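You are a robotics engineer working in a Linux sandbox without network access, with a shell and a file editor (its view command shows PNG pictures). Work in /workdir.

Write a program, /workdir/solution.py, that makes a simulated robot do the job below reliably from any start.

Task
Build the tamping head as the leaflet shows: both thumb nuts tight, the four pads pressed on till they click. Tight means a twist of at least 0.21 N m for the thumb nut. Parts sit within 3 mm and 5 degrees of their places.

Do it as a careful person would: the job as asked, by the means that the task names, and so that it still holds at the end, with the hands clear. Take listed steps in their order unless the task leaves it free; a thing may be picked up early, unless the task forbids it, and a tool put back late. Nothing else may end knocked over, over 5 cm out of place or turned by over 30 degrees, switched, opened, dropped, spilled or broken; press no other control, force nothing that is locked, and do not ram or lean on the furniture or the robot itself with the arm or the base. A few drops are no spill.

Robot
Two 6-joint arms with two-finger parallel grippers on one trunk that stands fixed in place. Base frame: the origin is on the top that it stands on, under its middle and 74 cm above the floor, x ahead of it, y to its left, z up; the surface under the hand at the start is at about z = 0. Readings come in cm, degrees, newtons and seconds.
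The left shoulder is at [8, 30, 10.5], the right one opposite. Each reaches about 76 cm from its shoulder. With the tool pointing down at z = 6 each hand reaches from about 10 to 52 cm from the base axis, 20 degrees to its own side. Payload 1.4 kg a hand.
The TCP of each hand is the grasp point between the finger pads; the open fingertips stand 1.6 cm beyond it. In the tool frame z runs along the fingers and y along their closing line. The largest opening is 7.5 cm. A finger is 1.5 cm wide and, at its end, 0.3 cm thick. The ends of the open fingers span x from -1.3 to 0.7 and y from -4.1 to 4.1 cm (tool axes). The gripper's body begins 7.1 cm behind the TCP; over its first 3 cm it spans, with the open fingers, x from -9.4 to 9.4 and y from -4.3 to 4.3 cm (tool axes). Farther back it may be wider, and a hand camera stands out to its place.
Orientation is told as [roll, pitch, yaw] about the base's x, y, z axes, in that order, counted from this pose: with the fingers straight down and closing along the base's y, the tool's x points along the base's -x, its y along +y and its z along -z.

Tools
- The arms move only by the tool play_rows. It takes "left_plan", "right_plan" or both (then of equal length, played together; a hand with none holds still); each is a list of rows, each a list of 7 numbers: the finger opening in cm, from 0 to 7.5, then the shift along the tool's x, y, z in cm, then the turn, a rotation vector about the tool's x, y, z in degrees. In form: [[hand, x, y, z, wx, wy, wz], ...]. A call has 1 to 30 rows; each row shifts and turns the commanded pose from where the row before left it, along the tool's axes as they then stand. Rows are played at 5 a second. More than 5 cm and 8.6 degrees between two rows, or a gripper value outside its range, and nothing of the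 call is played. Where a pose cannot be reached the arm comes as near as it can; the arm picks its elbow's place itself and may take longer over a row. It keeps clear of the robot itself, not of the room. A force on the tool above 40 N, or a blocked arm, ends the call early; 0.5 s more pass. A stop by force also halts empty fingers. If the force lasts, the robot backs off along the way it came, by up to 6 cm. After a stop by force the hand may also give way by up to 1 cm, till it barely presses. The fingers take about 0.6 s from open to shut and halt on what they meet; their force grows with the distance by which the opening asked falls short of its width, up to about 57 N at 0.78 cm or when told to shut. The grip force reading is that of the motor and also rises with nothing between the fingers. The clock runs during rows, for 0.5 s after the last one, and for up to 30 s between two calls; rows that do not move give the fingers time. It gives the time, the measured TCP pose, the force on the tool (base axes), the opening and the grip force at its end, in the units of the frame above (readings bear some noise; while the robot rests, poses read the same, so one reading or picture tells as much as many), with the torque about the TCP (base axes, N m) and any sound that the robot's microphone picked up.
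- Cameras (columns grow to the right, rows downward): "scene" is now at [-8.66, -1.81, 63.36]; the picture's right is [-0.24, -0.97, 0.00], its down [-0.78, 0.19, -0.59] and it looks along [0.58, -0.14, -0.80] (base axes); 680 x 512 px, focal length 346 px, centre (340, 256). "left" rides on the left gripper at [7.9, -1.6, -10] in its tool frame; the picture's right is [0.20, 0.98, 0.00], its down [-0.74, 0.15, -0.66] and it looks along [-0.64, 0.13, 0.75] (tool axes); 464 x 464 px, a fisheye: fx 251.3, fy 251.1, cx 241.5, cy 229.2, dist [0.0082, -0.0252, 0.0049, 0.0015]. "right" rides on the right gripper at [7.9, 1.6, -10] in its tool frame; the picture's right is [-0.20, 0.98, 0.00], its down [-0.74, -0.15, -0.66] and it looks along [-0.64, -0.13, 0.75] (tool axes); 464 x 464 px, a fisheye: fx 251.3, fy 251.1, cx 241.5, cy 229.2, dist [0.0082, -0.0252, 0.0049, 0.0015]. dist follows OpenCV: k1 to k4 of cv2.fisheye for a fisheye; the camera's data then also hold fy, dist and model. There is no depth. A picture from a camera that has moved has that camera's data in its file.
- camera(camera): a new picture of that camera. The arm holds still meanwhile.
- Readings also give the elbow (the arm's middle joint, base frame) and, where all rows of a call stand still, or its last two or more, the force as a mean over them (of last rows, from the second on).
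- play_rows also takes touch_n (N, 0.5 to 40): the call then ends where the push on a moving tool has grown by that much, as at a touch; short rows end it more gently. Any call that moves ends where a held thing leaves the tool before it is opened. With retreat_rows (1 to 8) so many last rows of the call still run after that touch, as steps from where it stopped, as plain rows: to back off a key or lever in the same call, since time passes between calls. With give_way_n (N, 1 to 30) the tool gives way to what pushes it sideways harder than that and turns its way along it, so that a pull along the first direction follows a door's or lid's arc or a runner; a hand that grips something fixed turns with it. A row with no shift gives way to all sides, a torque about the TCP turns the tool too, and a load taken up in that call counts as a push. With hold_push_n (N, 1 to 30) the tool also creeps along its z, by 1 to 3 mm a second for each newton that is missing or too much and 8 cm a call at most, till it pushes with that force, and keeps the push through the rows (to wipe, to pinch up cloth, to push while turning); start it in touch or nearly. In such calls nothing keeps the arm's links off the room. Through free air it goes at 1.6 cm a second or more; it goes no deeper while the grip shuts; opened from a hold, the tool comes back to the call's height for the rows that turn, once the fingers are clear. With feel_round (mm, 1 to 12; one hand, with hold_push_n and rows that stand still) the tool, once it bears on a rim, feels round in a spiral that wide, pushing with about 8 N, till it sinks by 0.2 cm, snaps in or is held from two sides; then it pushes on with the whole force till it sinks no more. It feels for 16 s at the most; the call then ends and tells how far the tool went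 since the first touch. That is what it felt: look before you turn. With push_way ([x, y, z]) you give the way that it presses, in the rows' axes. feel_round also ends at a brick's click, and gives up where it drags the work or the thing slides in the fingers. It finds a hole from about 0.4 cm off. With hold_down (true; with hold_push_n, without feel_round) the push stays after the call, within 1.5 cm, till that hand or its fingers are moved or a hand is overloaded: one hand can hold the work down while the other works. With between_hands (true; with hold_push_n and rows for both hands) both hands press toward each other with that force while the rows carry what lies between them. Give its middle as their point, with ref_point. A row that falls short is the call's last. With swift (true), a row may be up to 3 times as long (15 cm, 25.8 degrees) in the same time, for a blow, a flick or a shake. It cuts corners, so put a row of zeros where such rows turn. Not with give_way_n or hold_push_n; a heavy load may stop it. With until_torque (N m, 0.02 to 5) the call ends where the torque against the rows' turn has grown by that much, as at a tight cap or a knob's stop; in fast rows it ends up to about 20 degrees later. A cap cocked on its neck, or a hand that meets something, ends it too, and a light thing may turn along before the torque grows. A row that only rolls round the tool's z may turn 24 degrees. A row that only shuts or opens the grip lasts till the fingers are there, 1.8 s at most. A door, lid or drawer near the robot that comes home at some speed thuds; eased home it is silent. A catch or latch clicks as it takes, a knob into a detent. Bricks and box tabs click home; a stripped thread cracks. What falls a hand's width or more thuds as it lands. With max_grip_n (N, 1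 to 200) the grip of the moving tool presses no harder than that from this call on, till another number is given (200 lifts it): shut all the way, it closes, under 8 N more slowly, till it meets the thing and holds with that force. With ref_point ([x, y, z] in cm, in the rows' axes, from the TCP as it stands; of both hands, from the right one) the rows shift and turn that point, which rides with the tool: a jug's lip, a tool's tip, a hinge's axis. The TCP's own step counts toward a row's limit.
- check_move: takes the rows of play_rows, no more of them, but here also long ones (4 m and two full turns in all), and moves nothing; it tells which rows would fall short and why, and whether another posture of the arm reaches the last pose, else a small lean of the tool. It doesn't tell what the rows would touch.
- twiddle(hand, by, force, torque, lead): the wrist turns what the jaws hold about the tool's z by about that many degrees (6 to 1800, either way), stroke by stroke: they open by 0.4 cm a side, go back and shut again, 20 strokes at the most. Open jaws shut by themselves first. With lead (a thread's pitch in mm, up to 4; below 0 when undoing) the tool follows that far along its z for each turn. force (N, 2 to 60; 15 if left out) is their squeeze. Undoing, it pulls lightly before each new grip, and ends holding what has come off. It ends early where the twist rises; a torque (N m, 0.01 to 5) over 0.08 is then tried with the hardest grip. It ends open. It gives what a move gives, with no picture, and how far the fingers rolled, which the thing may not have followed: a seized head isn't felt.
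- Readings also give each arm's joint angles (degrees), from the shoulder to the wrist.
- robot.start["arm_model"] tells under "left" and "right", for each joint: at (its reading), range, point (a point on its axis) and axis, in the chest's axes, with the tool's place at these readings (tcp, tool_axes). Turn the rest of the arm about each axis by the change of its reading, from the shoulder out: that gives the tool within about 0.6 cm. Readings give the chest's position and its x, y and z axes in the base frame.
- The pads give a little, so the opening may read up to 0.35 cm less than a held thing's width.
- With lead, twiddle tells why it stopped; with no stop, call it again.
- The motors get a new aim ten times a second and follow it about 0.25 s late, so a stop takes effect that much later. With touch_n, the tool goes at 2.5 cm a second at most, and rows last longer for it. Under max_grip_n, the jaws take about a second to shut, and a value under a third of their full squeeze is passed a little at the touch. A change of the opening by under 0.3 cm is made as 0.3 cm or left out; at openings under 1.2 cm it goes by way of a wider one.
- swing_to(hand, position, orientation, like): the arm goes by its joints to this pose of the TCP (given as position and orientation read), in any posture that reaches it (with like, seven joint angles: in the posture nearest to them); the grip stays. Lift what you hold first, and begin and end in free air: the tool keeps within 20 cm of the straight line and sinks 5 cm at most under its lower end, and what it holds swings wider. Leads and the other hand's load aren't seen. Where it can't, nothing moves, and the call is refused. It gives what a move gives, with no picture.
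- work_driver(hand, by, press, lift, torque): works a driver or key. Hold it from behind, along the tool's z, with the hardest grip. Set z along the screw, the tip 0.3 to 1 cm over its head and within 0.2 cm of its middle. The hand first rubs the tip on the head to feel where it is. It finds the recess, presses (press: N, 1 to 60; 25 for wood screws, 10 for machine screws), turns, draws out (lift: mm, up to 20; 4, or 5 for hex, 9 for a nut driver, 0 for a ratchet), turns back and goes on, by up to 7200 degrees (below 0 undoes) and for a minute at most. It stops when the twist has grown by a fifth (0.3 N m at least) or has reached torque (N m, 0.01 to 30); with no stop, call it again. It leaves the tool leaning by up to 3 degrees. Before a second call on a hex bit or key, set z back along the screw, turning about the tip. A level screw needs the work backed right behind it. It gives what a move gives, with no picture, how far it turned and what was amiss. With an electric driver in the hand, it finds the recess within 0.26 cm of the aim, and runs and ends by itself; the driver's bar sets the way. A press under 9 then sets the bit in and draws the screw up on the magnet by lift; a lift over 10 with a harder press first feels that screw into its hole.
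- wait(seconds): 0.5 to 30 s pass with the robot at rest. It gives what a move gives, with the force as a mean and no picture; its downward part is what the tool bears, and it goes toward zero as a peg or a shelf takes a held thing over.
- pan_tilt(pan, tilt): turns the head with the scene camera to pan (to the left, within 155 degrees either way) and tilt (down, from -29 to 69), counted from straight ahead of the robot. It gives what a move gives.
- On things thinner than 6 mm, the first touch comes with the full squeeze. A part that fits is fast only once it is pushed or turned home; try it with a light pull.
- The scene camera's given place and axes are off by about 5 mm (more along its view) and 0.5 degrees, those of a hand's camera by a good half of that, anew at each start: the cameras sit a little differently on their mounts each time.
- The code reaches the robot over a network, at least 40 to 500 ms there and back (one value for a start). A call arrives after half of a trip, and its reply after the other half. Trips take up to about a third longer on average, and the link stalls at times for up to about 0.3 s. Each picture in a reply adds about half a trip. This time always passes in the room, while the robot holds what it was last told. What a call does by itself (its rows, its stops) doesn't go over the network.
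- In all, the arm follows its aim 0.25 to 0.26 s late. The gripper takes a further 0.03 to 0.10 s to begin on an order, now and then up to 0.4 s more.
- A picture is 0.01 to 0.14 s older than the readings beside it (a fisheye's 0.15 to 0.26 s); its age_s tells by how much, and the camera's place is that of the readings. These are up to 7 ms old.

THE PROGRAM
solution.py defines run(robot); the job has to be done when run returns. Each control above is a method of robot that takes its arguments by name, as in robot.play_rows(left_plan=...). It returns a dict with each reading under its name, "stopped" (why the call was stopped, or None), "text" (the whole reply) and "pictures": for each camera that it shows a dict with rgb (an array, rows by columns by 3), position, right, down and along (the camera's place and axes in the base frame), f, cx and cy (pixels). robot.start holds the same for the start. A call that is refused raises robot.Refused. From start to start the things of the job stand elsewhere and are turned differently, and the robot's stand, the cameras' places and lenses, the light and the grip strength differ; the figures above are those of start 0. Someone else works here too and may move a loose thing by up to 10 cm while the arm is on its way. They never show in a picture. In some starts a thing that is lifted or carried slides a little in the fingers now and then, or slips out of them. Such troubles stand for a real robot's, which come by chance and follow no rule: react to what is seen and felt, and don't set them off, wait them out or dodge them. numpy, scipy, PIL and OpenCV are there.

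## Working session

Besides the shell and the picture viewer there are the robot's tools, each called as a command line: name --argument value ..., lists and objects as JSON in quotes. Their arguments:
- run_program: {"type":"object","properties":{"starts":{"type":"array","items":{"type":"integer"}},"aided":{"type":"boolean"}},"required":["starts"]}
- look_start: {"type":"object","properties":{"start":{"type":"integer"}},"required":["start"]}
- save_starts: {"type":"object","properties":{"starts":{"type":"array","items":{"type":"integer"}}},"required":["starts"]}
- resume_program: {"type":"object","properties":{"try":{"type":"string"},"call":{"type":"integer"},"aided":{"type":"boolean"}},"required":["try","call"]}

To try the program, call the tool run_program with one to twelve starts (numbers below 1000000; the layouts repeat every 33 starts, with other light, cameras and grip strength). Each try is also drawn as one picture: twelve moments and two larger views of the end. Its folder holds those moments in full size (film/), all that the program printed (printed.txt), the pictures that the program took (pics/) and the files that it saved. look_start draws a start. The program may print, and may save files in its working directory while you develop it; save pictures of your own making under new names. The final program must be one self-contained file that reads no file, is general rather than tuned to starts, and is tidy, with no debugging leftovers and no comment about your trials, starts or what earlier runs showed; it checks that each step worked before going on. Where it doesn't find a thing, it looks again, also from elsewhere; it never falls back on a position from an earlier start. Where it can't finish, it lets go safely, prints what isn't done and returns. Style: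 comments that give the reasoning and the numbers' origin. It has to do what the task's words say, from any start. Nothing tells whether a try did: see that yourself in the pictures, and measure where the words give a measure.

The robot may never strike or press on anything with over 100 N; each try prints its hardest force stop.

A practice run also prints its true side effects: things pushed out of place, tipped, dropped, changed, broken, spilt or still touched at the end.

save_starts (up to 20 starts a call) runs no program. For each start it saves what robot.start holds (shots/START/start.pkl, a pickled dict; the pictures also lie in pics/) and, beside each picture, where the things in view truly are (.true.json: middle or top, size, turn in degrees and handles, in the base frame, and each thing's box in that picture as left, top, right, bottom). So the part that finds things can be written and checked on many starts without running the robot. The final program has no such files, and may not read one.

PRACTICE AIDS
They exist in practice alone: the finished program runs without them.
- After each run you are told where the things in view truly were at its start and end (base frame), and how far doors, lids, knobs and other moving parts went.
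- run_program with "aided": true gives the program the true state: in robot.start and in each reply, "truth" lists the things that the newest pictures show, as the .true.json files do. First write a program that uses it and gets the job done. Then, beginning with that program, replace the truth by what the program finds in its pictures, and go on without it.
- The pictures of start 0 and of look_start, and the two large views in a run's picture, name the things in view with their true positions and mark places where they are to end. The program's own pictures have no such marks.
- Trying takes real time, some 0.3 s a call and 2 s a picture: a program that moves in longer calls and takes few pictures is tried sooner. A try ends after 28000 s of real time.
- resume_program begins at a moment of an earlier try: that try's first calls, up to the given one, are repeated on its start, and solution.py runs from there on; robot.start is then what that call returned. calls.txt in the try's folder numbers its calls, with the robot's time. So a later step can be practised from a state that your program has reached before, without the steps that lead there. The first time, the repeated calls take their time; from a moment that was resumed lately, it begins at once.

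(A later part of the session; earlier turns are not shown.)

```bash
cd /workdir && sed -n 88,122p src/8b_handling.py; cat src/5_arm.py
```

```text
                costs[fallen] = np.inf  # only a part that has stood on the mat lies true enough in the hand for a seat
            part, lean = np.unravel_index(np.argmin(costs), costs.shape)
            moves.append((costs[part, lean], arm, parts[part], lean, target))
        return min(moves, key=lambda move: move[0])

    def relays(self, kind, tilt, targets):
        """Spots on the mat as targets; their efforts include that of going on from there to one of these."""
        relays = []
        for spot in self.spots(kind, 200 if tilt else 100, tilt):
            there = {arm: self.picking(arm, spot).min(1) for arm in self.ready_arms()}
            rest = min((there[arm] + costs).min() for arm, costs, _ in targets)
            relays += [(arm, costs + rest + RELAY, spot) for arm, costs in there.items()]
        return relays

    def onward(self, kind, seats):
        """The easiest move to a seat, or else to a spot on the mat from which the part can go on with the other
        arm or another lean. So close to the mat the hand can turn a part over by little more than a right
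        angle, so a fallen one may first have to be laid on its side, the way round that suits."""
        parts = self.parts(kind)
        targets = [(arm, self.placing(arm, kind, seat), seat) for arm in self.ready_arms() for seat in seats]
        move = self.cheapest(parts, targets)
        if move[0] <= RELAY + 1:
            return move
        relays = self.relays(kind, 0, targets)
        if relays and any(part.tilt for part in parts):
            relays += self.relays(kind, kind.tilts[1], relays)
        return self.cheapest(parts, targets + relays)

    def clearing(self, kind):
        """The easiest move that takes another part out of the way to one of this kind."""
        moves = [(np.inf,)]
        for arm, part in itertools.product(self.ready_arms(), self.parts(kind)):
            tools = (part.frame @ grips(kind, part.tilt)).reshape(-1, 4, 4)
            costs = effort(arm, tools, LIFT, narrow(kind), self.fixtures(arm, *self.loose), guided=False)
            others = [thing for thing in self.loose if thing is not part]


# ---------------------------------------------------------------------------- moving an arm

# As measured on the joints, in degrees: how far friction lets each trail its command, how that
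# grows with each N m of load, how far each N m makes it sag, and how far its link trails the
# motor through play in the gears.
BAND = np.array([0.3, 0.28, 0.3, 0.55, 0.55, 0.45])
BAND_GROWTH = 0.12
SAG = np.array([0, 0.035, 0.02, 0.55, 1.0, 0])
SLACK = np.array([0.17, 0.06, 0.03, 0.03, 0.09, 0.06])
STIFFNESS = np.radians([80, 80, 80, 10, 10, 10])  # N m for each degree of lag
USUAL_LOADS = np.array([0, 7, 4.5, 0, 0, 0])
WIDE_OPEN = 7.5

# What is unknown of an arm, with its spread: each joint's offset (degrees), its change with the
# joint's load (degrees for each N m), the step from the camera's stated mount to its true one,
# and the shift and tilt of the arm as a whole.
ARM_SPREAD = ([0.6, 0.7, 0.7, 2.6, 1.8, 2.8] + [0.01, 0.15, 0.25, 0.35, 0.4, 0.01]
              + [0.25, 0.25, 0.4, 0.35, 0.35, 0.35] + [0.15, 0.15, 0.2, 0.3, 0.4])


class Arm:
    """Joint angles are true ones, as far as known, unless they are called reading or command.
    Those two go with the stated linkage."""

    def __init__(self, robot, side, errors):
        self.robot, self.side, self.errors = robot, side, errors
        self.stated = self.linkage = Linkage(robot.start, side)
        self.opening, self.held, self.command, self.clicked = WIDE_OPEN, None, None, False
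        self.habit = np.zeros((2, 6))  # what this arm adds to the middle and to the width of each band
        self.read(robot.start)
        self.stated_mount = inv(self.stated.place(self.reading)) @ View(robot.start['pictures'][side]).frame

    def read(self, reply):
        self.reply = reply
        turn = Rotation.from_euler('xyz', reply[self.side + '_orientation'], degrees=True).as_matrix() @ DOWN
        told = np.array(reply[self.side + '_joint angles'])[self.linkage.moving]
        # The pose is read to finer steps than the joint angles.
        finer = self.stated.solve(pose(turn, reply[self.side + '_position']))
        self.reading = finer if abs(finer - told).max() < 1 else told
        self.gap = reply[self.side + '_finger_gap']
        self.clicked |= any(sound in str(reply.get('heard')) for sound in ('snap', 'click'))
        if self.command is None or 'commanded pose is now the measured' in reply['text']:
            self.command = self.reading

    def footing(self, errors):
        """How the arm as a whole is moved from the stated one. At the start the TCP is read in its true
        place, so this takes back the shift that the joints' offsets cause there."""
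        tcp = self.stated.tool[:3, 3]
        offset = np.radians(errors[:6]) @ self.stated.levers(self.stated.rest, tcp)
        return shift(*tcp - offset) @ to_pose(np.r_[errors[18:], 0]) @ shift(*-tcp)

    def burden(self, joints):
        """The torque of the held part on each joint; the motors do not know of it."""
        if self.held is None:
            return np.zeros(6)
        middle = self.linkage.place(joints) @ self.held.frame @ np.r_[self.held.kind.balls[:, :3].mean(0), 1]
        return -self.linkage.levers(joints, middle[..., :3])[..., 2] * self.held.kind.weight / 100

    def error(self, joints, errors=None):
        errors = self.errors if errors is None else errors
        return errors[..., :6] + errors[..., 6:12] * (self.linkage.loads(joints) + self.burden(joints) - USUAL_LOADS)

    @property
    def pull(self):
        """For each joint, the way it was last pulled, from -1 to 1."""
        return np.clip((self.command - self.reading) / 0.15, -1, 1)

    @property
    def joints(self):
        return self.reading + self.error(self.reading) - SLACK * self.pull

    @property
    def tool(self):
        return self.linkage.place(self.joints)

    @property
    def mount(self):
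        return self.stated_mount @ to_pose(self.errors[12:18])

    def trail(self, joints, way):
        """How far each joint trails its command while it turns that way. For way 0 it is the middle
        of the band in which friction holds the joint."""
        loads, burden = self.linkage.loads(joints), self.burden(joints)
        width = BAND + BAND_GROWTH * abs(loads + burden) + self.habit[1]
        return way * width - SAG * loads - burden / STIFFNESS + self.habit[0]

    def balls(self, joints, opening, held=None, stated=False):
        """Arm, hand and load as balls: centres for each posture, and radii."""
        linkage = self.stated if stated else self.linkage
        hand = hand_balls(opening, self.mount[:3, 3])
        if held is not None:
            hand = np.vstack([hand, np.c_[carry(held.frame, held.kind.balls[:, :3]), held.kind.balls[:, 3]]])
        centres, radii = arm_balls(linkage, joints)
        return np.concatenate([carry(linkage.place(joints), hand[:, :3]), centres], -2), np.r_[hand[:, 3], radii]

    def anchor(self):
        """Rows count from the commanded pose, which no reading tells and which drifts; a swing sets it."""
        command = np.clip(self.reading + self.trail(self.reading, 0), *self.linkage.limits)
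        tool = self.stated.place(command)
        orientation = Rotation.from_matrix(tool[:3, :3] @ DOWN).as_euler('xyz', degrees=True)
        try:
            reply = self.robot.swing_to(hand=self.side, position=tool[:3, 3].tolist(), orientation=orientation.tolist())
        except self.robot.Refused:
            return
        self.command = command
        self.read(reply)

    def play(self, commands, **options):
        """Plays joint commands, one a row or split where that is too long. Tells whether all were played."""
        path = [self.command]
        for command in commands:
            ends = np.array([path[-1], np.clip(command, *self.linkage.limits)])
            for count in itertools.count(1):
                tools = self.linkage.place(np.linspace(*ends, count + 1))
                steps = to_step(inv(tools[:-1]) @ tools[1:])
                if length(steps[:, :3]).max() < 4 and length(steps[:, 3:]).max() < 8.3:
                    break
            path.extend(np.linspace(*ends, count + 1)[1:])
        tools = self.linkage.place(np.array(path))
        rows = np.c_[np.full(len(path) - 1, self.opening), to_step(inv(tools[:-1]) @ tools[1:])]
        for first in range(0, len(rows), 30):
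            try:
                reply = self.robot.play_rows(**{self.side + '_plan': rows[first:first + 30].tolist()}, **options)
            except self.robot.Refused as refusal:
                raise Trouble(f'a move was refused ({refusal})') from refusal
            self.command = path[min(first + 30, len(rows))]
            self.read(reply)
            if reply['stopped'] or 'out of reach' in reply['text']:
                self.anchor()  # a stop leaves the command some degrees off what is read
                return False
        return True

    def lead(self, path):
        """Commands that lead each joint by what it trails. A joint that need not move is left be."""
        at, command, commands = self.joints, self.command, []
        way = np.zeros(6)
        for goal in path:
            moves = (abs(goal - at) > 0.12) | ((goal - at) * way > 0)
            way, at = np.where(moves, np.sign(goal - at), way), np.where(moves, goal, at)
            reading = goal - self.error(goal - self.errors[:6]) + way * SLACK
            command = np.where(moves, reading + self.trail(reading, way), command)
            commands.append(command)
        return commands

    def steady(self, commands, free=True, **options):
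        """Plays commands and lets the arm come to rest. The robot takes up a small change of the
        command only along with a larger one, so the shoulder's is stirred within its friction.
        A free move, one that touches nothing, shows how far the joints trail."""
        before, last = self.reading, commands[-1]
        recent = last - [self.command, *commands][max(len(commands) - 3, 0)]
        down = recent[1] > 0 if abs(recent[1]) > 1 else last[1] > (before + self.trail(before, 0))[1]
        if len(commands) > 3 and recent[1]:
            down = recent[1] > 0
        stirred = last - SHOULDER * (0.6 if down else -0.6)
        done = self.play([*commands, stirred, last, stirred, last], **options)
        if done and free:
            way = np.sign(recent) * ((self.reading - before) * np.sign(recent) > 0.15) * (abs(recent) > 0.05)
            surprise = np.clip(self.command - self.reading - self.trail(self.reading, way), -0.5, 0.5)
            self.habit = np.clip(self.habit + 0.25 * surprise * (abs(way), way), [[-0.6], [-0.2]], 0.6)
        return done

    def follow(self, path, **options):
        return self.steady(self.lead(path), **options)

    def line(self, goal, pace, start=None):
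        """Postures along the straight line to a tool pose, pace cm (or twice as many degrees) apart."""
        start = self.tool if start is None else start
        step = to_step(inv(start) @ goal)
        count = int(max(length(step[:3]), length(step[3:]) / 2) / pace) + 1
        path = self.linkage.solve(np.array([start @ to_pose(step * (i + 1) / count) for i in range(count)]))
        if self.linkage.leeway(path - self.errors[:6]).min() < 0.5:
            raise Trouble('a straight move is out of reach')
        return path

    def glide(self, goal, pace=1.0, **options):
        return self.follow(self.line(goal, pace), **options)

    def landing(self, goal, point, joints, span):
        """The turns of the shoulder and the wrist that take a point of the tool from where a posture
        has it to where the goal pose has it. With a span, the tool's yaw is brought right too."""
        tool = self.linkage.place(joints)
        spot = carry(tool, point)
        rates = np.radians(np.c_[self.linkage.levers(joints, spot), self.linkage.hinges(joints)[1][:, 2]]).T
        miss = np.r_[carry(goal, point) - spot, np.radians(to_step(goal @ inv(tool))[5])]
        free = [1, 3, 4, 5] if span else [1, 3, 4]
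        change = np.zeros(6)
        change[free] = np.linalg.solve(rates[:len(free), free], miss[:len(free)])
        aside = rates[:, 3:] @ change[3:] * (1, 1, 1, span)
        return change, length(aside)

    def settle(self, goal, point, height, within=0.05, span=0.0):
        """Stops a height above a tool pose, so that lowering by the shoulder alone, with the other
        joints held by their friction, lands a point of the tool within so much of its place.
        The heavy joints move in jerks, so the wrist makes up for their small errors."""
        posture = self.linkage.solve(goal)
        if self.linkage.leeway(posture - self.errors[:6]) < 1:
            raise Trouble('a place is out of reach')
        hover = self.linkage.swung_up(posture, carry(goal, point), height)
        if abs(hover - self.joints).max() > 2.5 and not self.glide(self.linkage.place(hover), 0.7):
            raise Trouble('the way to a place is barred')
        for _ in range(8):
            off = posture - self.joints
            coarse = np.where(abs(off) > (0.35, np.inf, 1.2, np.inf, np.inf, np.inf if span else 1.5), off, 0)
            change, miss = self.landing(goal, point, self.joints + SHOULDER * off + coarse, span)
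            sink = change[1] + hover[1] - self.joints[1]  # what the shoulder lacks of the hovering height
            change = coarse + np.where(abs(change) > 0.05, change, 0)
            change[1] = sink if abs(sink) > 0.55 else 0
            if miss < within and not change[:3].any():
                return True
            self.steady([self.nudged(change)] * 2)
        return False

    def nudged(self, change):
        """The command for a small change of the joints; it errs on the short side. Pitch joints that
        are to stay get the middle of their bands, where a jolt does not shift them."""
        way = np.sign(change)
        lag = np.maximum((self.command - self.reading) * way, self.trail(self.reading, 0.85 * way) * way)
        rest = np.where(PITCH, self.reading + self.trail(self.reading, 0), self.command)
        return np.where(way, self.reading + change + way * lag + SLACK * (way - self.pull), rest)

    def lower(self, point, z, **options):
        """Lowers (or raises) a point of the tool to a height by the shoulder alone."""
        spot = carry(self.tool, point)
        change = self.linkage.swung_up(self.joints, spot, z - spot[2]) - self.joints
        rest = self.nudged(np.zeros(6))
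        start = np.where(SHOULDER, self.reading + self.trail(self.reading, np.sign(change)), rest)
        return self.steady([rest, *np.linspace(start, start + change, 2 + int(abs(z - spot[2]) / 0.3))], **options)

    def pressing(self):
        """By how many degrees the shoulder lags on its way down, beyond what friction explains."""
        return (self.command - self.reading - self.trail(self.reading, 1))[1]

    def relax(self):
        """Takes the push off the joints without moving them."""
        self.play([self.reading + self.trail(self.reading, 0)] * 2)

    def set_opening(self, opening, **options):
        self.opening = opening
        self.play([self.nudged(np.zeros(6))] * (6 if opening == 0 else 2), **options)

    def bearing(self, point, force):
        """The command that makes the tool, as it stands, bear with a force on a point."""
        lag = self.linkage.levers(self.joints, point) @ force / 100 / STIFFNESS
        return self.reading + lag + self.trail(self.reading, np.clip(lag / 0.5, -1, 1))
```

```bash
cd /workdir && cat src/8_bench.py; cat lg.sh
```

```text
# ---------------------------------------------------------------------------- the bench

PARTS = {BARREL: 4, ROD: 4, PLATE: 1, NUT: 2, PAD: 4}
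FURNITURE = {LEAFLET: 1, CARTON: 3, HOLDER: 1}
# How far the arms are swung outward (at first they are only drawn up), and the head's pans and tilts.
SURVEY = [(None, [(0, 50), (-45, 60), (45, 60)]), (-20, [(-80, 60), (80, 60)]), (40, [(-30, 45), (30, 45)])]
NOOKS = [(42, 45, 0), (15, 48, 0), (-2, 12, 0), (50, 14, 0), (24, 14, 0)]  # where a hand looks, on its own side
SURE = 0.8  # a thing in plain sight scores about 1, and look-alikes stay under this


def standing(thing, doubt):
    """The covariance, in its own frame, of a thing that rests on the mat."""
    yaw = doubt * (2.5 if thing.kind.symmetry else 12 if thing.tilt % 180 else 0.01)
    turn = np.kron(np.eye(2), thing.frame[:3, :3])
    return turn.T @ deviations(doubt, doubt, 0.06, 0.1, 0.1, yaw) @ turn


def levelled(frame, tilt=0, z=None):
    """The frame with its y axis level and its z axis at just this tilt."""
    turn = turns(Z, heading(frame[:3, 1]) - 90) @ turns(Y, tilt)
    return pose(turn, (*frame[:2, 3], frame[2, 3] if z is None else z))


def attitudes(part):
    """The part as it might rest at its site."""
    return [Thing(part.kind, part.kind.resting(tilt, yaw, part.site)) for tilt in part.kind.tilts
            for yaw in (range(0, 360, 30) if tilt % 180 else [0])]


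def stock(sightings, wanted, least, known):
    """The likeliest things among sightings from several views, each at the mean of its places."""
    things = []
    for score, thing in sorted(sightings, key=lambda sighting: -sighting[0]):
        if score < least or sum(other.kind is thing.kind for other in things) >= wanted.get(thing.kind, 0):
            continue
        twins = [other.place for other_score, other in sightings
                 if (other.kind, other.tilt) == (thing.kind, thing.tilt) and other_score > 0.9 * score
                 and length(other.place - thing.place) < 3]
        thing = Thing(thing.kind, pose(thing.frame[:3, :3], np.mean(twins, 0)))
        if not any(clash(thing, other) for other in things + known):
            things.append(thing)
    return things


class Bench:
    """What stands where, and how the arms get about between it."""

    def __init__(self, robot):
        self.robot = robot
        self.arms = [SeeingArm(robot, side) for side in ('left', 'right')]
        self.furniture = []
        self.loose = []  # parts on the mat
        self.fitted = []  # parts on the manifold, in its frame
        self.stood = []  # places where parts have been taken from the mat
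        self.slipped = []  # places over which parts have left a hand, not yet looked at
        self.ghosts = []  # parts that were not where they were thought to be
        self.mislaid = False  # whether a part has gone from where it was known to be

    def other(self, arm):
        return self.arms[arm is self.arms[0]]

    def ready_arms(self):
        return [arm for arm in self.arms if arm.calibrated]

    def parts(self, kind):
        return [thing for thing in self.loose if thing.kind is kind]

    def work(self):
        return [Thing(MANIFOLD, np.eye(4))] + self.fitted

    def work_solids(self, arm, *without):
        work = [] if arm.manifold is None else self.work()
        return [solid for thing in work if thing not in without for solid in thing.solids(arm.manifold)]

    def loose_solids(self, *without):
        return [solid for thing in self.loose if thing not in without for solid in thing.solids()]

    def fixtures(self, arm, *without):
        """All that is in an arm's way, but for the moving links of the other one."""
        return (self.loose_solids(*without) + self.work_solids(arm, *without) + ROBOT + [foot(self.other(arm))]
                + [solid for thing in self.furniture if thing not in without for solid in thing.solids()])

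    def obstacles(self, arm):
        other = self.other(arm)
        return self.fixtures(arm) + arm_solids(other, other.joints)

    # ---- getting about

    def travel(self, arm, goal):
        if not arm.follow(route(arm, goal, self.obstacles(arm))):
            raise Trouble(f'the {arm.side} arm was stopped on its way')

    def park(self, arm, outward=15, solids=()):
        """Stows an arm, swung about so far outward as the room allows."""
        shoulder = arm.linkage.points[0]
        postures = np.tile(STOWED, (25, 1))
        postures[:, 0] = arm.joints[0]
        if outward is not None:
            postures[:, 0] = arm.linkage.swivel_to(shoulder + turns(Z, np.sign(shoulder[1]) * outward) @ X)
        aside = np.arange(-12, 13) * 7.5
        postures[:, 0] += aside
        gaps = clearance(arm.balls(postures, WIDE_OPEN, arm.held), self.obstacles(arm) + list(solids))
        goal = postures[np.argmax(gaps - abs(aside) / 100)]
        if abs(goal - arm.joints).max() > 6:
            self.travel(arm, goal)

    def make_room(self, arm, joints):
        """Parks the other arm where it leaves room for a posture of this one."""
        self.park(self.other(arm), solids=arm_solids(arm, joints))

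    # ---- looking from the head

    def lacking(self):
        """How many parts of each kind are neither fitted nor in a hand."""
        placed = self.fitted + [arm.held for arm in self.arms if arm.held]
        return {kind: count - sum(thing.kind is kind for thing in placed) for kind, count in PARTS.items()}

    def unfound(self):
        return [kind for kind, count in self.lacking().items() if count > len(self.parts(kind))]

    def strike_off(self, part):
        self.loose.remove(part)
        self.ghosts.append(part)
        self.mislaid = True

    def head_view(self, pan, tilt):
        self.robot.pan_tilt(pan=pan, tilt=tilt)
        view = View(self.robot.camera(camera='scene')['pictures']['scene'])
        view.blockers = MAST
        return view

    def survey(self):
        """Finds the loose parts, and the first time all else. Where one is missed, the arms may have hidden it."""
        first, sightings, self.mislaid = self.arms[0].manifold is None, [], False
        kinds = [kind for kind, count in self.lacking().items() if count] + ([MANIFOLD, *FURNITURE] if first else [])
        for outward, looks in SURVEY:
            for arm in self.arms:
                self.park(arm, outward)
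            for pan, tilt in looks:
                view = self.head_view(pan, tilt)
                view.blockers = MAST + ([] if first else self.work_solids(self.arms[0]))
                sightings += [(score - 0.1 * sum(clash(thing, ghost) for ghost in self.ghosts), thing)
                              for score, thing in spot(view, kinds, (35, 0), 65)]
            if first:  # the leaflet faces the robot from beyond the parts
                sightings = [(score, thing) for score, thing in sightings
                             if thing.kind is not LEAFLET or inv(thing.frame)[1, 3] < -25]
                self.furniture = stock(sightings, FURNITURE, 0.6, [])
                for manifold in stock(sightings, {MANIFOLD: 1}, SURE, []):
                    for arm in self.arms:
                        arm.manifold = manifold.frame
            if self.arms[0].manifold is not None:
                known = self.furniture + [Thing(MANIFOLD, self.arms[0].manifold)]
                self.loose = stock(sightings, self.lacking(), SURE if looks is not SURVEY[-1][1] else 0.4, known)
                print('survey', outward, [k.name for k in self.unfound()], [(t.kind.name, *t.place[:2].round().tolist()) for t in self.furniture])  #DBG
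                if not self.unfound() and any(thing.kind is LEAFLET for thing in self.furniture):
                    return
        if self.arms[0].manifold is None:
            raise Trouble('the manifold is nowhere to be seen')

    def find_manifold(self):
        """Someone may have moved it by up to 10 cm. Both arms then have to look at it anew."""
        for arm in self.arms:
            self.park(arm)
        was = self.arms[0].manifold
        view = self.head_view(float(heading(was[:3, 3] + 15 * X)), 52)
        fits = [view.find(was, joint_outline(self.work()), deviations(distance, distance, 0.4, 0.5, 0.5, 2 * distance))
                for distance in (1.5, 4.5)]
        best = max(fits, key=lambda fit: fit.share)
        print('find manifold', to_step(inv(was) @ best.frame), best.share)  #DBG
        for arm in self.arms:
            arm.calibrated = False
            if best.good(0.4):
                arm.manifold = levelled(best.frame, z=0)

    # ---- looking from a hand

    def calibrate(self, arm):
        """Shows the manifold to the hand's camera from unlike postures, to learn the arm's errors."""
        arm.loosen(1.0, 1.8)
        arm.opening = WIDE_OPEN
        ends = carry(arm.manifold, box((-15.5, 15.5), [0], [DECK]))
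        self.park(self.other(arm))
        fingers, seen = False, 0
        for joints in lookouts(arm, ends, self.obstacles(arm), 7, (15, 28)):
            self.travel(arm, joints)
            view = arm.look()
            fingers = fingers or arm.sight_fingers(view)
            seen += self.sight_work(arm, view) is not None
        arm.calibrated = fingers and seen >= 4
        print('calibrated', arm.side, fingers, seen, arm.errors[:6], to_step(arm.manifold))  #DBG

    def sight_work(self, arm, view):
        view.blockers = arm.in_the_way() + self.loose_solids() + (arm.held.solids(arm.tool) if arm.held else [])
        return arm.sight_manifold(view, joint_outline(self.work()))

    def refine(self, arm, view, thing, doubt):
        """Finds just where and how a thing rests on the mat. Tells whether it is there, or None if out of sight."""
        view.blockers = (arm.in_the_way() + self.loose_solids(thing) + self.work_solids(arm) + MAST
                         + (arm.held.solids(arm.tool) if arm.held else []))
        if len(view.visible(thing.frame, thing.outline)) < 22:
            return None
        fit, tilt = arm.sight(view, thing.frame, thing.outline, standing(thing, doubt)), thing.tilt
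        # It may rest in another way. A fallen part has to fit far better, as one that stands can look much like it.
        least = max(fit.share + (0.05 if tilt else 0.15), 0.72 if fit.good(0.45) else 0.62)
        for other in attitudes(thing) if thing.kind.fallen and least < 1 else []:
            trial = arm.sight(view, other.frame, other.outline, standing(other, 1.0))
            if trial.good(least, 30):
                fit, tilt, least = trial, other.tilt, trial.share + (0 if other.tilt else 0.15)
                print('  rests', thing.kind.name, thing.tilt, '->', tilt, '%.2f' % trial.share, self.robot.n)  #DBG
        if fit.good(0.45):
            thing.frame, thing.doubt = levelled(fit.frame, tilt), 0.4
        return fit.good(0.45)

    def look_around(self, arm, place):
        """Brings the parts around a place up to date, as someone may have moved one. Returns those
        that should be in sight and are not."""
        view = arm.look()
        for thing in self.furniture:
            if thing.kind.outline and thing.solids()[0].distance(place) < 10:
                self.refine(arm, view, thing, thing.doubt)
        around = sorted((thing for thing in self.loose if length((thing.place - place)[:2]) < 15),
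                        key=lambda thing: length(thing.place - place))
        gone = [thing for thing in around if self.refine(arm, view, thing, thing.doubt) is False]
        kinds = {thing.kind for thing in gone} | set(self.unfound())
        view.blockers = arm.in_the_way() + self.work_solids(arm) + MAST
        for score, seen in spot(view, kinds, place, 32) if kinds else []:
            known = [thing for thing in self.loose if thing not in gone] + self.furniture + [Thing(MANIFOLD, arm.manifold)]
            if score < 0.4 or any(clash(seen, thing) for thing in known) or not self.refine(arm, view, seen, 0.5):
                continue
            was = [thing for thing in gone if thing.kind is seen.kind]
            if was:
                thing = min(was, key=lambda thing: length(thing.place - seen.place))
                print('moved', thing.kind.name, thing.place, seen.place)  #DBG
                thing.frame = seen.frame
                gone.remove(thing)
            elif seen.kind in self.unfound():
                self.loose.append(seen)
        return gone

    def visit(self, place):
        """Looks around a place from on high. Parts that are missed there are struck off."""
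        arm = min(self.arms, key=lambda arm: length(arm.stated.points[0] - place) + 20 * (not arm.calibrated))
        self.park(self.other(arm))
        for joints in lookouts(arm, place + 9 * circle(4), self.obstacles(arm), 1, (20, 30)):
            self.travel(arm, joints)
            for thing in self.look_around(arm, place):
                self.strike_off(thing)
        self.park(arm)

    def search(self, kind):
        """Looks for the parts of a kind where one has slipped, then from the head, and then from the hands."""
        while self.slipped:
            self.visit(self.slipped.pop())
            self.mislaid = bool(self.unfound())
        if self.mislaid or not self.parts(kind):
            self.survey()
        nooks = [np.array(nook) * (1, side, 1) for nook in NOOKS for side in (1, -1)]
        for place in [ghost.site for ghost in self.ghosts[-1:]] + nooks:
            if kind in self.unfound():
                self.visit(place)
        if not self.parts(kind):
            raise Trouble(f'no {kind.name} is to be seen')
#!/bin/bash
# lg.sh run start [n]: compact event log
grep -E "^TEST [df]|^TEST r|^TROUBLE|^plan|^Giving|^moved" runs/$1_start$2/log.txt | grep -v "TROUBLE TEST" | grep -vE "^plan.*\] 0 -?[0-9]+ -?[0-9.]+$" | sed -E 's/ +/ /g; s/array//; s/ ~.*//; s/ File.*//; s/^TROUBLE/T/; s/([0-9])\.[0-9]+/\1/g; s/\. / /g;s/\.\]/]/g; s/Not done.*//' | cut -c1-100 | head -${3:-40}
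```

```bash
cd /workdir && ./lg.sh 041 14 | cut -c1-220 | head -150
```

```text
TEST drop barrel 1 [44 -1 0 ] 60
plan barrel 10 left [44 -1] 90 -80 (([42., 28]), 90)
plan barrel 5 right [42 27] 90 -40 (([ 22., -28]), 0)
T a barrel is not between the fingers 186
plan barrel 9 left [42 27] 90 -50 (([22., 38]), 0)
T a barrel is not between the fingers 198
plan barrel 11 right [42 27] 90 -40 (([ 22., -28]), 0)
TEST drop piston rod 0 [53 48 0 ] 268
plan piston rod 6 left [76 28] 0 60 (([40., 36]), 0)
plan piston rod 8 left [53 46] 96 70 (([46., 24]), 0)
moved guide plate [27 30 0] [35 39 0]
T a guide plate rests otherwise than it seemed to 463
T a guide plate has not stayed in its place 511
T no arm can get a guide plate to its place 522
T no arm can get a guide plate to its place 531
T no arm can get a guide plate to its place 540
T no arm can get a guide plate to its place 549
T no arm can get a guide plate to its place 558
T no arm can get a guide plate to its place 567
Giving up, as no arm can get a guide plate to its place 
```

```bash
cd /workdir && grep -n "guide plate" runs/041_start14/log.txt | head; awk '/^TROUBLE a guide plate rests/{f=1} f{print}' runs/041_start14/log.txt | cut -c1-200 | head -40; sed -n '470,512p' runs/041_start14/calls.txt | cut -c1-200
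```

```text
169:plan guide plate 2.0 left [27.71 30.63] 0 10 0.0
170:moved guide plate [27.76 30.62  0.22] [35.16 39.26  0.19]
171:TROUBLE a guide plate rests otherwise than it seemed to 463 ~~~~~~~~~~^^^^^^^^^^^^^^^^^
173:Trying again, as a guide plate rests otherwise than it seemed to.
174:plan guide plate 1.9 left [35.16 39.26] 0 10 0.0
189:TROUBLE a guide plate has not stayed in its place 511 ~~~~~~~~~~~~^^^^^^^^^^^
191:Trying again, as a guide plate has not stayed in its place.
194:TROUBLE no arm can get a guide plate to its place 522 ~~~~~~~~~^^^^^^^^^^^^^^^^^^^^^^^^^
196:Trying again, as no arm can get a guide plate to its place.
198:TROUBLE no arm can get a guide plate to its place 531 ~~~~~~~~~^^^^^^^^^^^^^^^^^^^^^^^^^
TROUBLE a guide plate rests otherwise than it seemed to 463 ~~~~~~~~~~^^^^^^^^^^^^^^^^^
MARK trouble463 call 463
Trying again, as a guide plate rests otherwise than it seemed to.
plan guide plate 1.9 left [35.16 39.26] 0 10 0.0
  picked [-0.05 -0.1  -0.05 -0.28  0.05 -0.14] 4.38 475
  held [-0.02  0.03 -0.04  0.12 -0.45  0.32] 0.67 173
  aside [85, 85, np.int64(81), np.int64(0), np.int64(0)]
  held [ 0.16 -0.01 -0.66 -0.01 -5.86 -1.15] 0.31 79
  held [  0.4    0.01  -0.13  -0.17 -20.64  -0.72] 0.85 168
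  work [-0.19  0.01 -0.05  0.05  0.12 -0.06] 0.63 74
  dip [0. 0.] [ 1.84 -2.31] z -0.71 press 0.84 [-4.08  2.58  4.63] 497
  sink [-0.83  2.46  2.18  3.77  1.72 -3.55]
  sink [-0.44  2.6   0.86  5.09  0.39 -2.48]
  sink [-0.66  2.54 -0.06  4.92  1.3  -2.05]
  inspect False [-0.1   0.42  0.13 -0.44 -0.17  0.11] 0.13 28
  inspect False [ 0.    0.18  0.09 -0.23 -0.2   0.23] 0.14 22
  inspect False [ 0.04  0.2   0.06 -0.42 -0.21  0.33] 0.03 5
  inspect False [ 0.05  0.24 -0.04 -1.39  0.29  0.56] 0.30 75
TROUBLE a guide plate has not stayed in its place 511 ~~~~~~~~~~~~^^^^^^^^^^^
MARK trouble511 call 511
Trying again, as a guide plate has not stayed in its place.
survey None [] [('leaflet', 54.0, -2.0), ('piston holder', 62.0, 25.0), ('carton', 28.0, -46.0), ('carton', -27.0, -50.0)]
  rests thumb nut 0 -> 47 0.77 521
TROUBLE no arm can get a guide plate to its place 522 ~~~~~~~~~^^^^^^^^^^^^^^^^^^^^^^^^^
MARK trouble522 call 522
Trying again, as no arm can get a guide plate to its place.
survey None [] [('leaflet', 54.0, -2.0), ('piston holder', 62.0, 25.0), ('carton', 28.0, -46.0), ('carton', -27.0, -50.0)]
TROUBLE no arm can get a guide plate to its place 531 ~~~~~~~~~^^^^^^^^^^^^^^^^^^^^^^^^^
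MARK trouble531 call 531
Trying again, as no arm can get a guide plate to its place.
survey None [] [('leaflet', 54.0, -2.0), ('piston holder', 62.0, 25.0), ('carton', 28.0, -46.0), ('carton', -27.0, -50.0)]
TROUBLE no arm can get a guide plate to its place 540 ~~~~~~~~~^^^^^^^^^^^^^^^^^^^^^^^^^
MARK trouble540 call 540
Trying again, as no arm can get a guide plate to its place.
survey None [] [('leaflet', 54.0, -2.0), ('piston holder', 62.0, 25.0), ('carton', 28.0, -46.0), ('carton', -27.0, -50.0)]
TROUBLE no arm can get a guide plate to its place 549 ~~~~~~~~~^^^^^^^^^^^^^^^^^^^^^^^^^
MARK trouble549 call 549
Trying again, as no arm can get a guide plate to its place.
survey None [] [('leaflet', 54.0, -2.0), ('piston holder', 62.0, 25.0), ('carton', 28.0, -46.0), ('carton', -27.0, -50.0)]
TROUBLE no arm can get a guide plate to its place 558 ~~~~~~~~~^^^^^^^^^^^^^^^^^^^^^^^^^
470 1139.5 s camera
471 1141.4 s play_rows
472 1143.2 s play_rows
473 1145.0 s play_rows
474 1147.5 s play_rows
475 1149.3 s play_rows
476 1149.4 s camera
477 1151.7 s play_rows
478 1158.6 s play_rows
479 1161.6 s play_rows
480 1161.7 s camera
481 1166.6 s play_rows
482 1168.4 s play_rows
483 1170.2 s play_rows
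484 1172.0 s play_rows
485 1173.9 s play_rows
486 1175.7 s play_rows
487 1177.5 s play_rows
488 1179.3 s play_rows
489 1181.2 s play_rows
490 1183.0 s play_rows
491 1184.8 s play_rows
492 1186.8 s play_rows
493 1188.7 s play_rows
494 1190.5 s play_rows
495 1192.3 s play_rows
496 1195.4 s play_rows
497 1198.0 s play_rows
498 1201.3 s play_rows
499 1204.2 s play_rows
500 1207.2 s play_rows
501 1208.3 s play_rows
502 1209.3 s play_rows
503 1213.5 s play_rows
504 1213.6 s camera
505 1217.6 s play_rows
506 1217.7 s camera
507 1224.5 s play_rows
508 1230.9 s play_rows
509 1231.0 s camera
510 1236.9 s play_rows
511 1237.0 s camera
512 1243.3 s play_rows
```

```bash
cd /workdir && cat src/7_plan.py; cat dev.py
```

```text
# ---------------------------------------------------------------------------- planning

# The camera mast stands on a round foot at the origin and leans back to the head; these are the
# sizes by which the robot keeps clear of it. Each arm has a base plate.
MAST = [Solid(drum(5.3, 0, 6.2, -0.15)), Solid(box((-2.9, 2.9), (-2.1, 2.1), (0, 10.3))),
        Solid(np.vstack([drum(2.05, 9, 10, -0.1), drum(2.05, 51, 52, -14.8)]))]
ROBOT = MAST + [Solid(drum(9, 50, 72, -15))] + [Solid(box((3, 10.6), (19.4 * s, 40.6 * s), (0, 0.6))) for s in (1, -1)]
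TUCKED = np.array([0, -60, 122, 76, 90, 0.0])  # the hand drawn in over its shoulder
STOWED = np.array([0, -25, 55, 70, 90, 0.0])  # the hand as high as the head, so that it hides nothing of the mat
RAISED = np.array([0, -12, 78, 70, 90, 0.0])  # the hand about 30 cm ahead of its shoulder and as high
ROOMY = 4.0  # cm; more clearance than this is not told apart
LEANS = np.array([*range(-170, 51, 10), 55, 60, 64, 67, *range(70, 181, 10)])  # of the hand from a part's axis


def clearance(balls, solids, floor=0.0):
    """For each posture, the least gap from its balls to the solids and to a floor."""
    centres, radii = balls
    gaps = np.minimum(centres[..., 2] - radii - floor, ROOMY)
    radii = np.broadcast_to(radii, centres.shape[:-1])
    lowest, highest = centres - radii[..., None] - ROOMY, centres + radii[..., None] + ROOMY
    least, most = lowest.reshape(-1, 3).min(0), highest.reshape(-1, 3).max(0)
    for solid in solids:
        low, high = solid.corners.min(0), solid.corners.max(0)
        if (most > low).all() and (least < high).all():
            near = ((highest > low) & (lowest < high)).all(-1)
            gaps[near] = np.minimum(gaps[near], solid.distance(centres[near]) - radii[near])
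    return gaps.min(-1)


def room(arm, joints, balls, solids, floor, opening=WIDE_OPEN):
    """The clearance of an arm, also that of its hand and load from its own foot and upper arm."""
    centres, radii = balls
    gaps = clearance(balls, solids, floor)
    shoulder, elbow = np.moveaxis(arm.linkage.hinges(joints)[0][..., None, 1:3, :], -2, 0)
    for start, end, radius in (arm.stated.points[0] * (1, 1, 0), shoulder, 5.5), (shoulder, elbow, 4.5):
        span, offsets = end - start, centres[..., :-ARM_BALLS, :] - start
        share = np.clip((offsets * span).sum(-1) / (span * span).sum(-1), 0, 1)
        gaps = np.minimum(gaps, (length(offsets - share[..., None] * span) - radius - radii[:-ARM_BALLS]).min(-1))
    # The robot judges its distance from the mast by the command, which may lead the joints by 0.5 cm.
    close = clearance(balls, MAST, -9) < ROOMY
    if close.any():
        reading = joints[close] - arm.error(joints[close])
        commanded = clearance(arm.balls(reading + arm.trail(reading, 0), opening, stated=True), MAST, -9) - 0.5
        gaps = np.array(gaps)
        gaps[close] = np.minimum(gaps[close], np.where(commanded < ROOMY - 1, commanded, ROOMY))
    return gaps


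def foot(arm):
    return Solid(drum(6.0, 0, 16) + arm.stated.points[0] * (1, 1, 0))


def arm_solids(arm, joints):
    """An arm in a posture, as an obstacle for the other one."""
    centres, radii = arm.balls(joints, WIDE_OPEN, arm.held)
    corners = centres[:, None] + radii[:, None, None] * np.vstack([np.eye(3), -np.eye(3)]) * 1.2
    upper = np.vstack([corners[-ARM_BALLS:-6].reshape(-1, 3), foot(arm).corners[12:]])
    return [Solid(piece.reshape(-1, 3)) for piece in (corners[:-ARM_BALLS], corners[-7:], upper)] + [foot(arm)]


def spins(kind):
    """The turns about the upright that leave a part as it is."""
    return pose(turns(Z, np.arange(0, 360, kind.symmetry or 10)))


def grips(kind, tilt=0):
    """Tool poses in a part's frame, by lean and by yaw. The hand may lean about the line along
    which its fingers close: their faces stay upright, and it reaches farther and higher.
    A steep lean brings the camera down among the things on the mat, unless the part is taken near its top."""
    leans = np.radians(LEANS)
    heights = np.minimum(4.2 + 8.4 * np.sin(leans) - 11.8 * np.cos(leans), kind.top - 0.25)
    heights = np.where((abs(LEANS) <= 70) & (heights > kind.grip), heights, kind.grip)
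    places = np.outer(heights, Z)
    if kind is BARREL and not tilt:  # at the steepest lean that the camera allows, the fingers' ends add some reach
        places[LEANS == 67] -= 0.6 * X
    frame = kind.resting(tilt, 0, np.zeros(3))
    pinches = frame @ spins(kind) @ pose(turns(Y, -LEANS) @ DOWN, places)[:, None]
    pinches[..., 2, 3] = np.maximum(pinches[..., 2, 3], 1.05)  # the fingertips then end 0.2 cm over the mat
    return inv(frame) @ pinches @ shift(*-PINCH)


def effort(arm, tools, lift, opening, solids, guided=True, lenient=False):
    """How awkward each tool pose is, along with the one a lift above it; infinite where it won't do.
    The fingers have to close level and point downward. A guided part has to move straight up and down.
    A plan keeps a reserve for how a part will lie in the hand; the move itself is judged leniently."""
    costs = np.full(tools.shape[:-2], np.inf)
    level = (abs(tools[..., 2, 1]) < 0.1) & (tools[..., 2, 2] < -0.2)
    tools = tools[level]
    lifted = arm.linkage.solve(shift(z=lift) @ tools) if guided else arm.linkage.above(tools, lift)
    joints = np.stack([arm.linkage.solve(tools), lifted])
    leeway = arm.linkage.leeway(joints - arm.errors[:6]).min(0)
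    gaps = np.full(leeway.shape, -np.inf)
    reached = leeway > (1.5 if lenient else 5 if guided else 3)
    if reached.any():
        balls = arm.balls(joints[:, reached], opening)
        floor = np.where(balls[1] < 1.5, -1.2, -0.3)  # the fingertips may come down to the mat
        gaps[reached] = room(arm, joints[:, reached], balls, solids, floor, opening).min(0)
    cost = (np.maximum(16 - leeway, 0) / 8) ** 2 + (np.maximum(1.3 - gaps, 0) / 0.5) ** 2
    cost += (joints[0, :, 5] / 150) ** 2 + ((joints[0, :, 4] - 90) / 60) ** 2
    cost += (np.maximum(joints[0, :, 0] - 65, 0) / 12) ** 2  # across its chest the robot may balk
    costs[level] = np.where(gaps > (-0.2 if lenient else 0.15), cost, np.inf)
    return costs


def off_axis(cameras, points):
    """For each camera pose, how many degrees off its axis the outermost of some points lies."""
    return np.degrees(np.arccos(unit(carry(inv(cameras), points))[..., 2])).max(-1)


def overlook(arm, tool, solids):
    """A posture about straight above a tool pose, with the hand and its load over all loose parts, and
    with the mat under that pose well within the picture."""
    changes = box(range(-44, 1, 2), range(-15, 31, 5), range(-25, 46, 5))
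    joints = arm.linkage.solve(tool) + np.insert(changes, [0, 3, 3], 0, 1)
    balls, tools = arm.balls(joints, WIDE_OPEN, arm.held), arm.linkage.place(joints)
    cost = length(tools[:, :3, 3] - tool[:3, 3] - 8 * Z) + length(to_step(inv(tool) @ tools)[:, 3:]) / 8
    cost += np.maximum(off_axis(tools @ arm.mount, [tool[:3, 3] * (1, 1, 0)]) - 33, 0) / 2
    cost += 4 * np.maximum(2.5 - room(arm, joints, balls, solids, 7.5), 0)
    return joints[np.argmin(cost + 9 * np.maximum(4 - arm.linkage.leeway(joints), 0))]


def route(arm, goal, solids):
    """Postures that lead to a goal posture with room to spare, and high over the parts on a long way."""
    start = arm.joints

    def lifted(joints):
        return [joints] + [joints + (hub - joints) * share * (PITCH if share < 1 else [0, 1, 1, 1, 1, 1])
                           for hub in (RAISED, TUCKED) for share in (0.25, 0.5, 0.75, 1)]

    def duration(stops):
        return abs(np.diff(stops, axis=0) * (1.5, 1.5, 1, 0.7, 0.5, 0.4)).max(1).sum()

    def judge(stops):
        """By how much a way is roomier than wanted, whether it will do at a pinch, and its postures."""
        path = np.vstack([np.linspace(a, b, int(duration([a, b]) / 3) + 2)[1:] for a, b in zip(stops, stops[1:])
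                          if duration([a, b]) > 0] or [goal[None]])
        postures = np.vstack([start, path])
        centres, radii = arm.balls(postures, arm.opening, arm.held)
        gaps = room(arm, postures, (centres, radii), solids, -3, arm.opening)
        heights = (centres[..., 2] - radii).min(1)
        # Near its ends the way may be as tight and as low as they are.
        ways = [length(centres[:, 0] - centres[end, 0]) for end in (0, -1)]
        wanted = np.minimum.reduce([gaps[0] + 0.25 * ways[0], gaps[-1] + 0.25 * ways[1], 0 * gaps + 3.2])
        high = np.minimum.reduce([heights[0] + 0.4 * ways[0] - 1.5, heights[-1] + 0.4 * ways[1] - 1.5, 0 * gaps + 11])
        least = np.minimum.reduce([gaps[0] + 0.06 * ways[0], gaps[-1] + 0.06 * ways[1], 0 * gaps + 1.2]) - 0.2
        will_do = (gaps > least).all() and heights.min() > min(*heights[[0, -1]], 3) - 0.3
        return will_do, min((gaps - wanted).min() + 0.2, (heights - high).min()), path

    best, draws = (False, -np.inf), np.random.default_rng(0)
    tries = [np.array([start, up, down, goal]) for up in lifted(start) for down in lifted(goal)]
    for stops in sorted(tries, key=duration):
        best = max(best, (*judge(stops), stops), key=lambda entry: entry[:2])
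        if best[0] and best[1] >= 0:
            return best[2]
    # A tight corner: the best way so far gets a further stop near each end, and its stops are shifted at random.
    stops = np.insert(best[3], [1, 3], 0.7 * best[3][[0, 3]] + 0.3 * best[3][[1, 2]], 0)
    best = (*best[:3], stops)
    for number in range(400):
        stops = best[3].copy()
        stops[draws.integers(1, 5)] += draws.normal(0, (1, 1, 1.5, 1.5, 1.5, 2)) * draws.choice([1.5, 4, 10])
        stops[1:-1] = np.clip(stops[1:-1], arm.linkage.low + (5, 15, 20, 5, 30, 6), arm.linkage.high - (5, 5, 25, 5, 30, 6))
        best = max(best, (*judge(stops), stops), key=lambda entry: entry[:2])
        if best[0] and (best[1] >= 0 or number > 100):
            return best[2]
    raise Trouble(f'there is no clear way for the {arm.side} arm')


def lookouts(arm, points, solids, count, distances):
    """Postures, unlike each other, from which the hand's camera sees all the points, with ample room."""
    draws = np.random.default_rng(0).uniform(-1, 1, (6000, 6))
    joints = (0, 25, 70, 55, 90, 0) + draws * (25, 50, 55, 28, 35, 105)
    joints[:, 0] += arm.linkage.swivel_to(points.mean(0))
    cameras = arm.linkage.place(joints) @ arm.mount
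    off, away = off_axis(cameras, points), length(cameras[:, :3, 3] - points.mean(0))
    steep = (cameras[:, 2, 3] - points[:, 2].mean()) / away
    cost = np.maximum(off - 38, 0) / 3 + abs(away - np.clip(away, *distances)) / 4 + np.maximum(0.6 - steep, 0) * 12
    order = [i for i in np.argsort(cost)[:600] if off[i] < 50]
    balls = arm.balls(joints[order], WIDE_OPEN)
    order = np.array(order, int)[(room(arm, joints[order], balls, solids, 8) >= ROOMY) & (arm.linkage.leeway(joints[order]) > 4)]
    if not len(order):
        return []
    joints, cost = joints[order], cost[order]
    chosen = [np.argmin(cost + off[order] / 20)]
    while len(chosen) < min(count, len(joints)):
        apart = length((joints[:, None] - joints[chosen]) * (1, 1.5, 1.5, 1.5, 1.2, 0.6)).min(1)
        chosen.append(np.argmax(apart - 20 * cost))
    return joints[chosen]
import glob,pickle,json,time
for _f in sorted(glob.glob('/workdir/src/[0-9]*.py')): exec(compile(open(_f).read(),_f,'exec'))
from PIL import Image
np.set_printoptions(precision=2,suppress=True,linewidth=170)
def save(a,f): Image.fromarray(np.clip(a,0,255).astype(np.uint8)).save(f)
def crop(v,items,size=300,span=None,dots=True):
    """items: list of (frame,outline); zoomed crop with the samples drawn"""
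    D=[(v.visible(f,o),*v.drawn(f,v.visible(f,o))) for f,o in items];P=np.vstack([d[1] for d in D])
    if not len(P): return np.zeros((size,size,3),np.uint8)
    c=(P.min(0)+P.max(0))/2;span=span or (P.max(0)-P.min(0)).max()*1.25+8;k=size/span
    A=np.array([[k,0,size/2-k*c[0]],[0,k,size/2-k*c[1]]]);im=np.clip(cv2.warpAffine(v.image,A,(size,size),flags=cv2.INTER_CUBIC),0,255).astype(np.uint8)
    for e,p,n in D:
        if not len(e) or not dots: continue
        f,st=v.edges_near(p,n,e[:,9:],2);ok=(st>1)&(abs(((f-p)*n).sum(1))<1)
        for q,o in zip(p,ok): cv2.circle(im,tuple(np.int32((q@A[:,:2].T+A[:,2])*16)),16,(0,255,0) if o else (255,0,0),-1,cv2.LINE_AA,4)
    return im
def sheet(ims,cols,f='v/a.png'):
    ims=list(ims)+[ims[0]*0]*(-len(ims)%cols);save(np.vstack([np.hstack(ims[i:i+cols]) for i in range(0,len(ims),cols)]),f)
KN={'cylinder barrel':BARREL,'piston rod':ROD,'tamping pad':PAD,'thumb nut':NUT,'guide plate':PLATE,'air manifold':MANIFOLD}

def truth(s):
    T={}
    for c in('scene','left','right'):
        for t in json.load(open(f'/workdir/shots/{s}/pics/000_{c}.true.json'))['things']:
            if t['name'] in KN: T[tuple(t['centre'])]=Thing(KN[t['name']],pose((0,0,t['yaw']),(*t['centre'][:2],0)))
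    return list(T.values())
def load(run):
    return pickle.load(open(glob.glob(f'/workdir/runs/{run}/log.pkl')[0] if '_' in run else glob.glob(f'/workdir/runs/{run}*/log.pkl')[0],'rb'))
def asview(r,k=-1):
    v=View(r['pic']);f=r['fits'][k] if r['fits'] else None
    v.frame=f['camera'] if f else r['tool']@r['mount']
    if f: v.blockers=[Solid(*b) for b in f['blockers']]
    return v
def show(r,ks=None,size=300,span=None,dots=True):
    """a recorded view with its recorded fits; ks: which fits to zoom on (None: whole picture)"""
    im=View(r['pic']).image;F=r['fits'] if ks is None else [r['fits'][k] for k in ks]
    P=np.vstack([f['px'] for f in F]+[np.zeros((0,2))])
    if ks is None or not len(P): c=np.array([232,232.]);span=464
    else: c=(P.min(0)+P.max(0))/2;span=span or (P.max(0)-P.min(0)).max()*1.3+10
    k=size/span;A=np.array([[k,0,size/2-k*c[0]],[0,k,size/2-k*c[1]]]);im=np.clip(cv2.warpAffine(im,A,(size,size),flags=cv2.INTER_CUBIC),0,255).astype(np.uint8)
    for f in F if dots else []:
        for q,o in zip(f['px'],f['ok']): cv2.circle(im,tuple(np.int32((q@A[:,:2].T+A[:,2])*16)),14,(0,255,0) if o else (255,0,0),-1,cv2.LINE_AA,4)
    cv2.putText(im,str(r['n']),(2,12),0,.4,(255,255,0));return im
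def lags(L,start=None):
    """per play_rows call: side, n, commands (all rows), reading before, reading after, reply"""
    start=start or list(L['marks'].values())[0]['start'];out=[];K={h:Linkage(start,h) for h in('left','right')};C={};Q={}
    rd=lambda r,h:pose(Rotation.from_euler('xyz',r[h+'_orientation'],degrees=True).as_matrix()@DOWN,r[h+'_position'])
    for n,k,kw,r in L['calls']:
        if k=='swing_to': h=kw['hand'];C[h]=pose(Rotation.from_euler('xyz',kw['orientation'],degrees=True).as_matrix()@DOWN,kw['position']);Q[h]=K[h].solve(rd(r,h))
        if k=='play_rows':
            h='left' if 'left_plan' in kw else 'right';cs=[]
            if h not in C: continue
            for row in kw[h+'_plan']: C[h]=C[h]@to_pose(np.array(row[1:]));cs.append(C[h])
            q=K[h].solve(rd(r,h));out.append(dict(h=h,n=n,c=K[h].solve(np.array(cs)),q0=Q[h],q=q,r=r,K=K[h]));Q[h]=q
            if 'now the measured' in r['text']: C[h]=rd(r,h)
    return out
def plot(x,y,c=None,ylim=None,title='',size=(230,260),xlim=None):
    W,H=size;im=np.full((H,W,3),255,np.uint8);x=np.asarray(x,float);y=np.asarray(y,float);xl=xlim or (x.min(),x.max()+1e-6);yl=ylim or (y.min(),y.max()+1e-6)
    fx=lambda a:int(8+(a-xl[0])/(xl[1]-xl[0])*(W-16));fy=lambda a:int(H-14-(a-yl[0])/(yl[1]-yl[0])*(H-28))
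    for g in np.arange(np.ceil(yl[0]*2),yl[1]*2+.01)/2 if yl[1]-yl[0]<6 else np.linspace(*yl,5): cv2.line(im,(0,fy(g)),(W,fy(g)),(150,)*3 if g==0 else (225,)*3)
    for i in range(len(x)): cv2.circle(im,(fx(x[i]),fy(y[i])),2,c[i] if c else (0,0,0),-1)
    cv2.putText(im,f'{title} y{yl[0]:.1f}..{yl[1]:.1f}',(2,11),0,.38,(0,0,0));cv2.putText(im,f'x {xl[0]:.2f}..{xl[1]:.2f}',(2,H-3),0,.38,(0,0,0));im[:,-1]=0;return im
def lagrows(L,start,m=None):
    """(side,n,joint,direction,lag,load) for joints that ended a call moving"""
    K={h:Linkage(start,h) for h in('left','right')};out=[]
    rd=lambda r,h:pose(Rotation.from_euler('xyz',r[h+'_orientation'],degrees=True).as_matrix()@DOWN,r[h+'_position'])
    C={h:K[h].place(a['command']) for h,a in zip(('left','right'),m['arms'])} if m else {};Q={h:a['reading'] for h,a in zip(('left','right'),m['arms'])} if m else {}
    for n,k,kw,r in L['calls']:
        if k=='swing_to': h=kw['hand'];C[h]=pose(Rotation.from_euler('xyz',kw['orientation'],degrees=True).as_matrix()@DOWN,kw['position']);Q[h]=K[h].solve(rd(r,h))
        if k!='play_rows': continue
        h='left' if 'left_plan' in kw else 'right'
        if h not in C: continue
        cs=[C[h]]
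        for row in kw[h+'_plan']: C[h]=C[h]@to_pose(np.array(row[1:]));cs.append(C[h])
        cs=K[h].solve(np.array(cs));q=K[h].solve(rd(r,h))
        if 'now the measured' in r['text']: C[h]=rd(r,h)
        elif 'out of reach' not in r['text']:
            for j in range(6):
                d=np.diff(cs[:,j]);d=d[:-4] if j==1 and len(d)>4 else d;d=d[abs(d)>.02]
                if len(d) and abs(q[j]-Q[h][j])>.5 and (np.sign(d[-3:])==np.sign(q[j]-Q[h][j])).all(): out.append((h=='right',n,j,np.sign(d[-1]),cs[-1,j]-q[j],K[h].loads(q)[j],abs(d[-1]),len(cs)-1))
        Q[h]=q
    return np.array(out,float)
def trace(L,st,m,h,lo,hi):
    K=Linkage(st,h);a=m['arms'][h=='right'] if m else None;C=K.place(a['command']) if m else None;Q=a['reading'] if m else None
    rd=lambda r:pose(Rotation.from_euler('xyz',r[h+'_orientation'],degrees=True).as_matrix()@DOWN,r[h+'_position'])
    for n,k,kw,r in L['calls']:
        if k=='swing_to' and kw['hand']==h: C=pose(Rotation.from_euler('xyz',kw['orientation'],degrees=True).as_matrix()@DOWN,kw['position']);Q=K.solve(rd(r))
        if k!='play_rows' or h+'_plan' not in kw: continue
        c0=K.solve(C)
        for row in kw[h+'_plan']: C=C@to_pose(np.array(row[1:]))
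        q=K.solve(rd(r));c=K.solve(C)
        if lo<=n<=hi: print(n,len(kw[h+'_plan']),'dc',c-c0,'dq',q-Q,'lag',c-q)
        Q=q
        if 'now the measured' in r['text']: C=rd(r)
S=lambda s:pickle.load(open(f'/workdir/shots/{s}/start.pkl','rb'))
class Fake: pass
def offline(folder,name):
    """the job as it was at a mark, without a robot"""
    m=load(folder)['marks'][name];r=Fake();r.start=m['start'];job=Job(r);K={k.name:k for k,_ in CUES};T=lambda t:t and Thing(K[t[0]],*t[1:])
    job.loose,job.fitted,job.furniture=[T(t) for t in m['loose']],[T(t) for t in m['fitted']],[T(t) for t in m['furniture'] if isinstance(t,tuple)]
    for a,d in zip(job.arms,m['arms']): a.state[:]=d.pop('state');d['held']=T(d['held']);a.__dict__.update(d);a.linkage=a.stated.moved(a.footing(a.errors))
    return job
```

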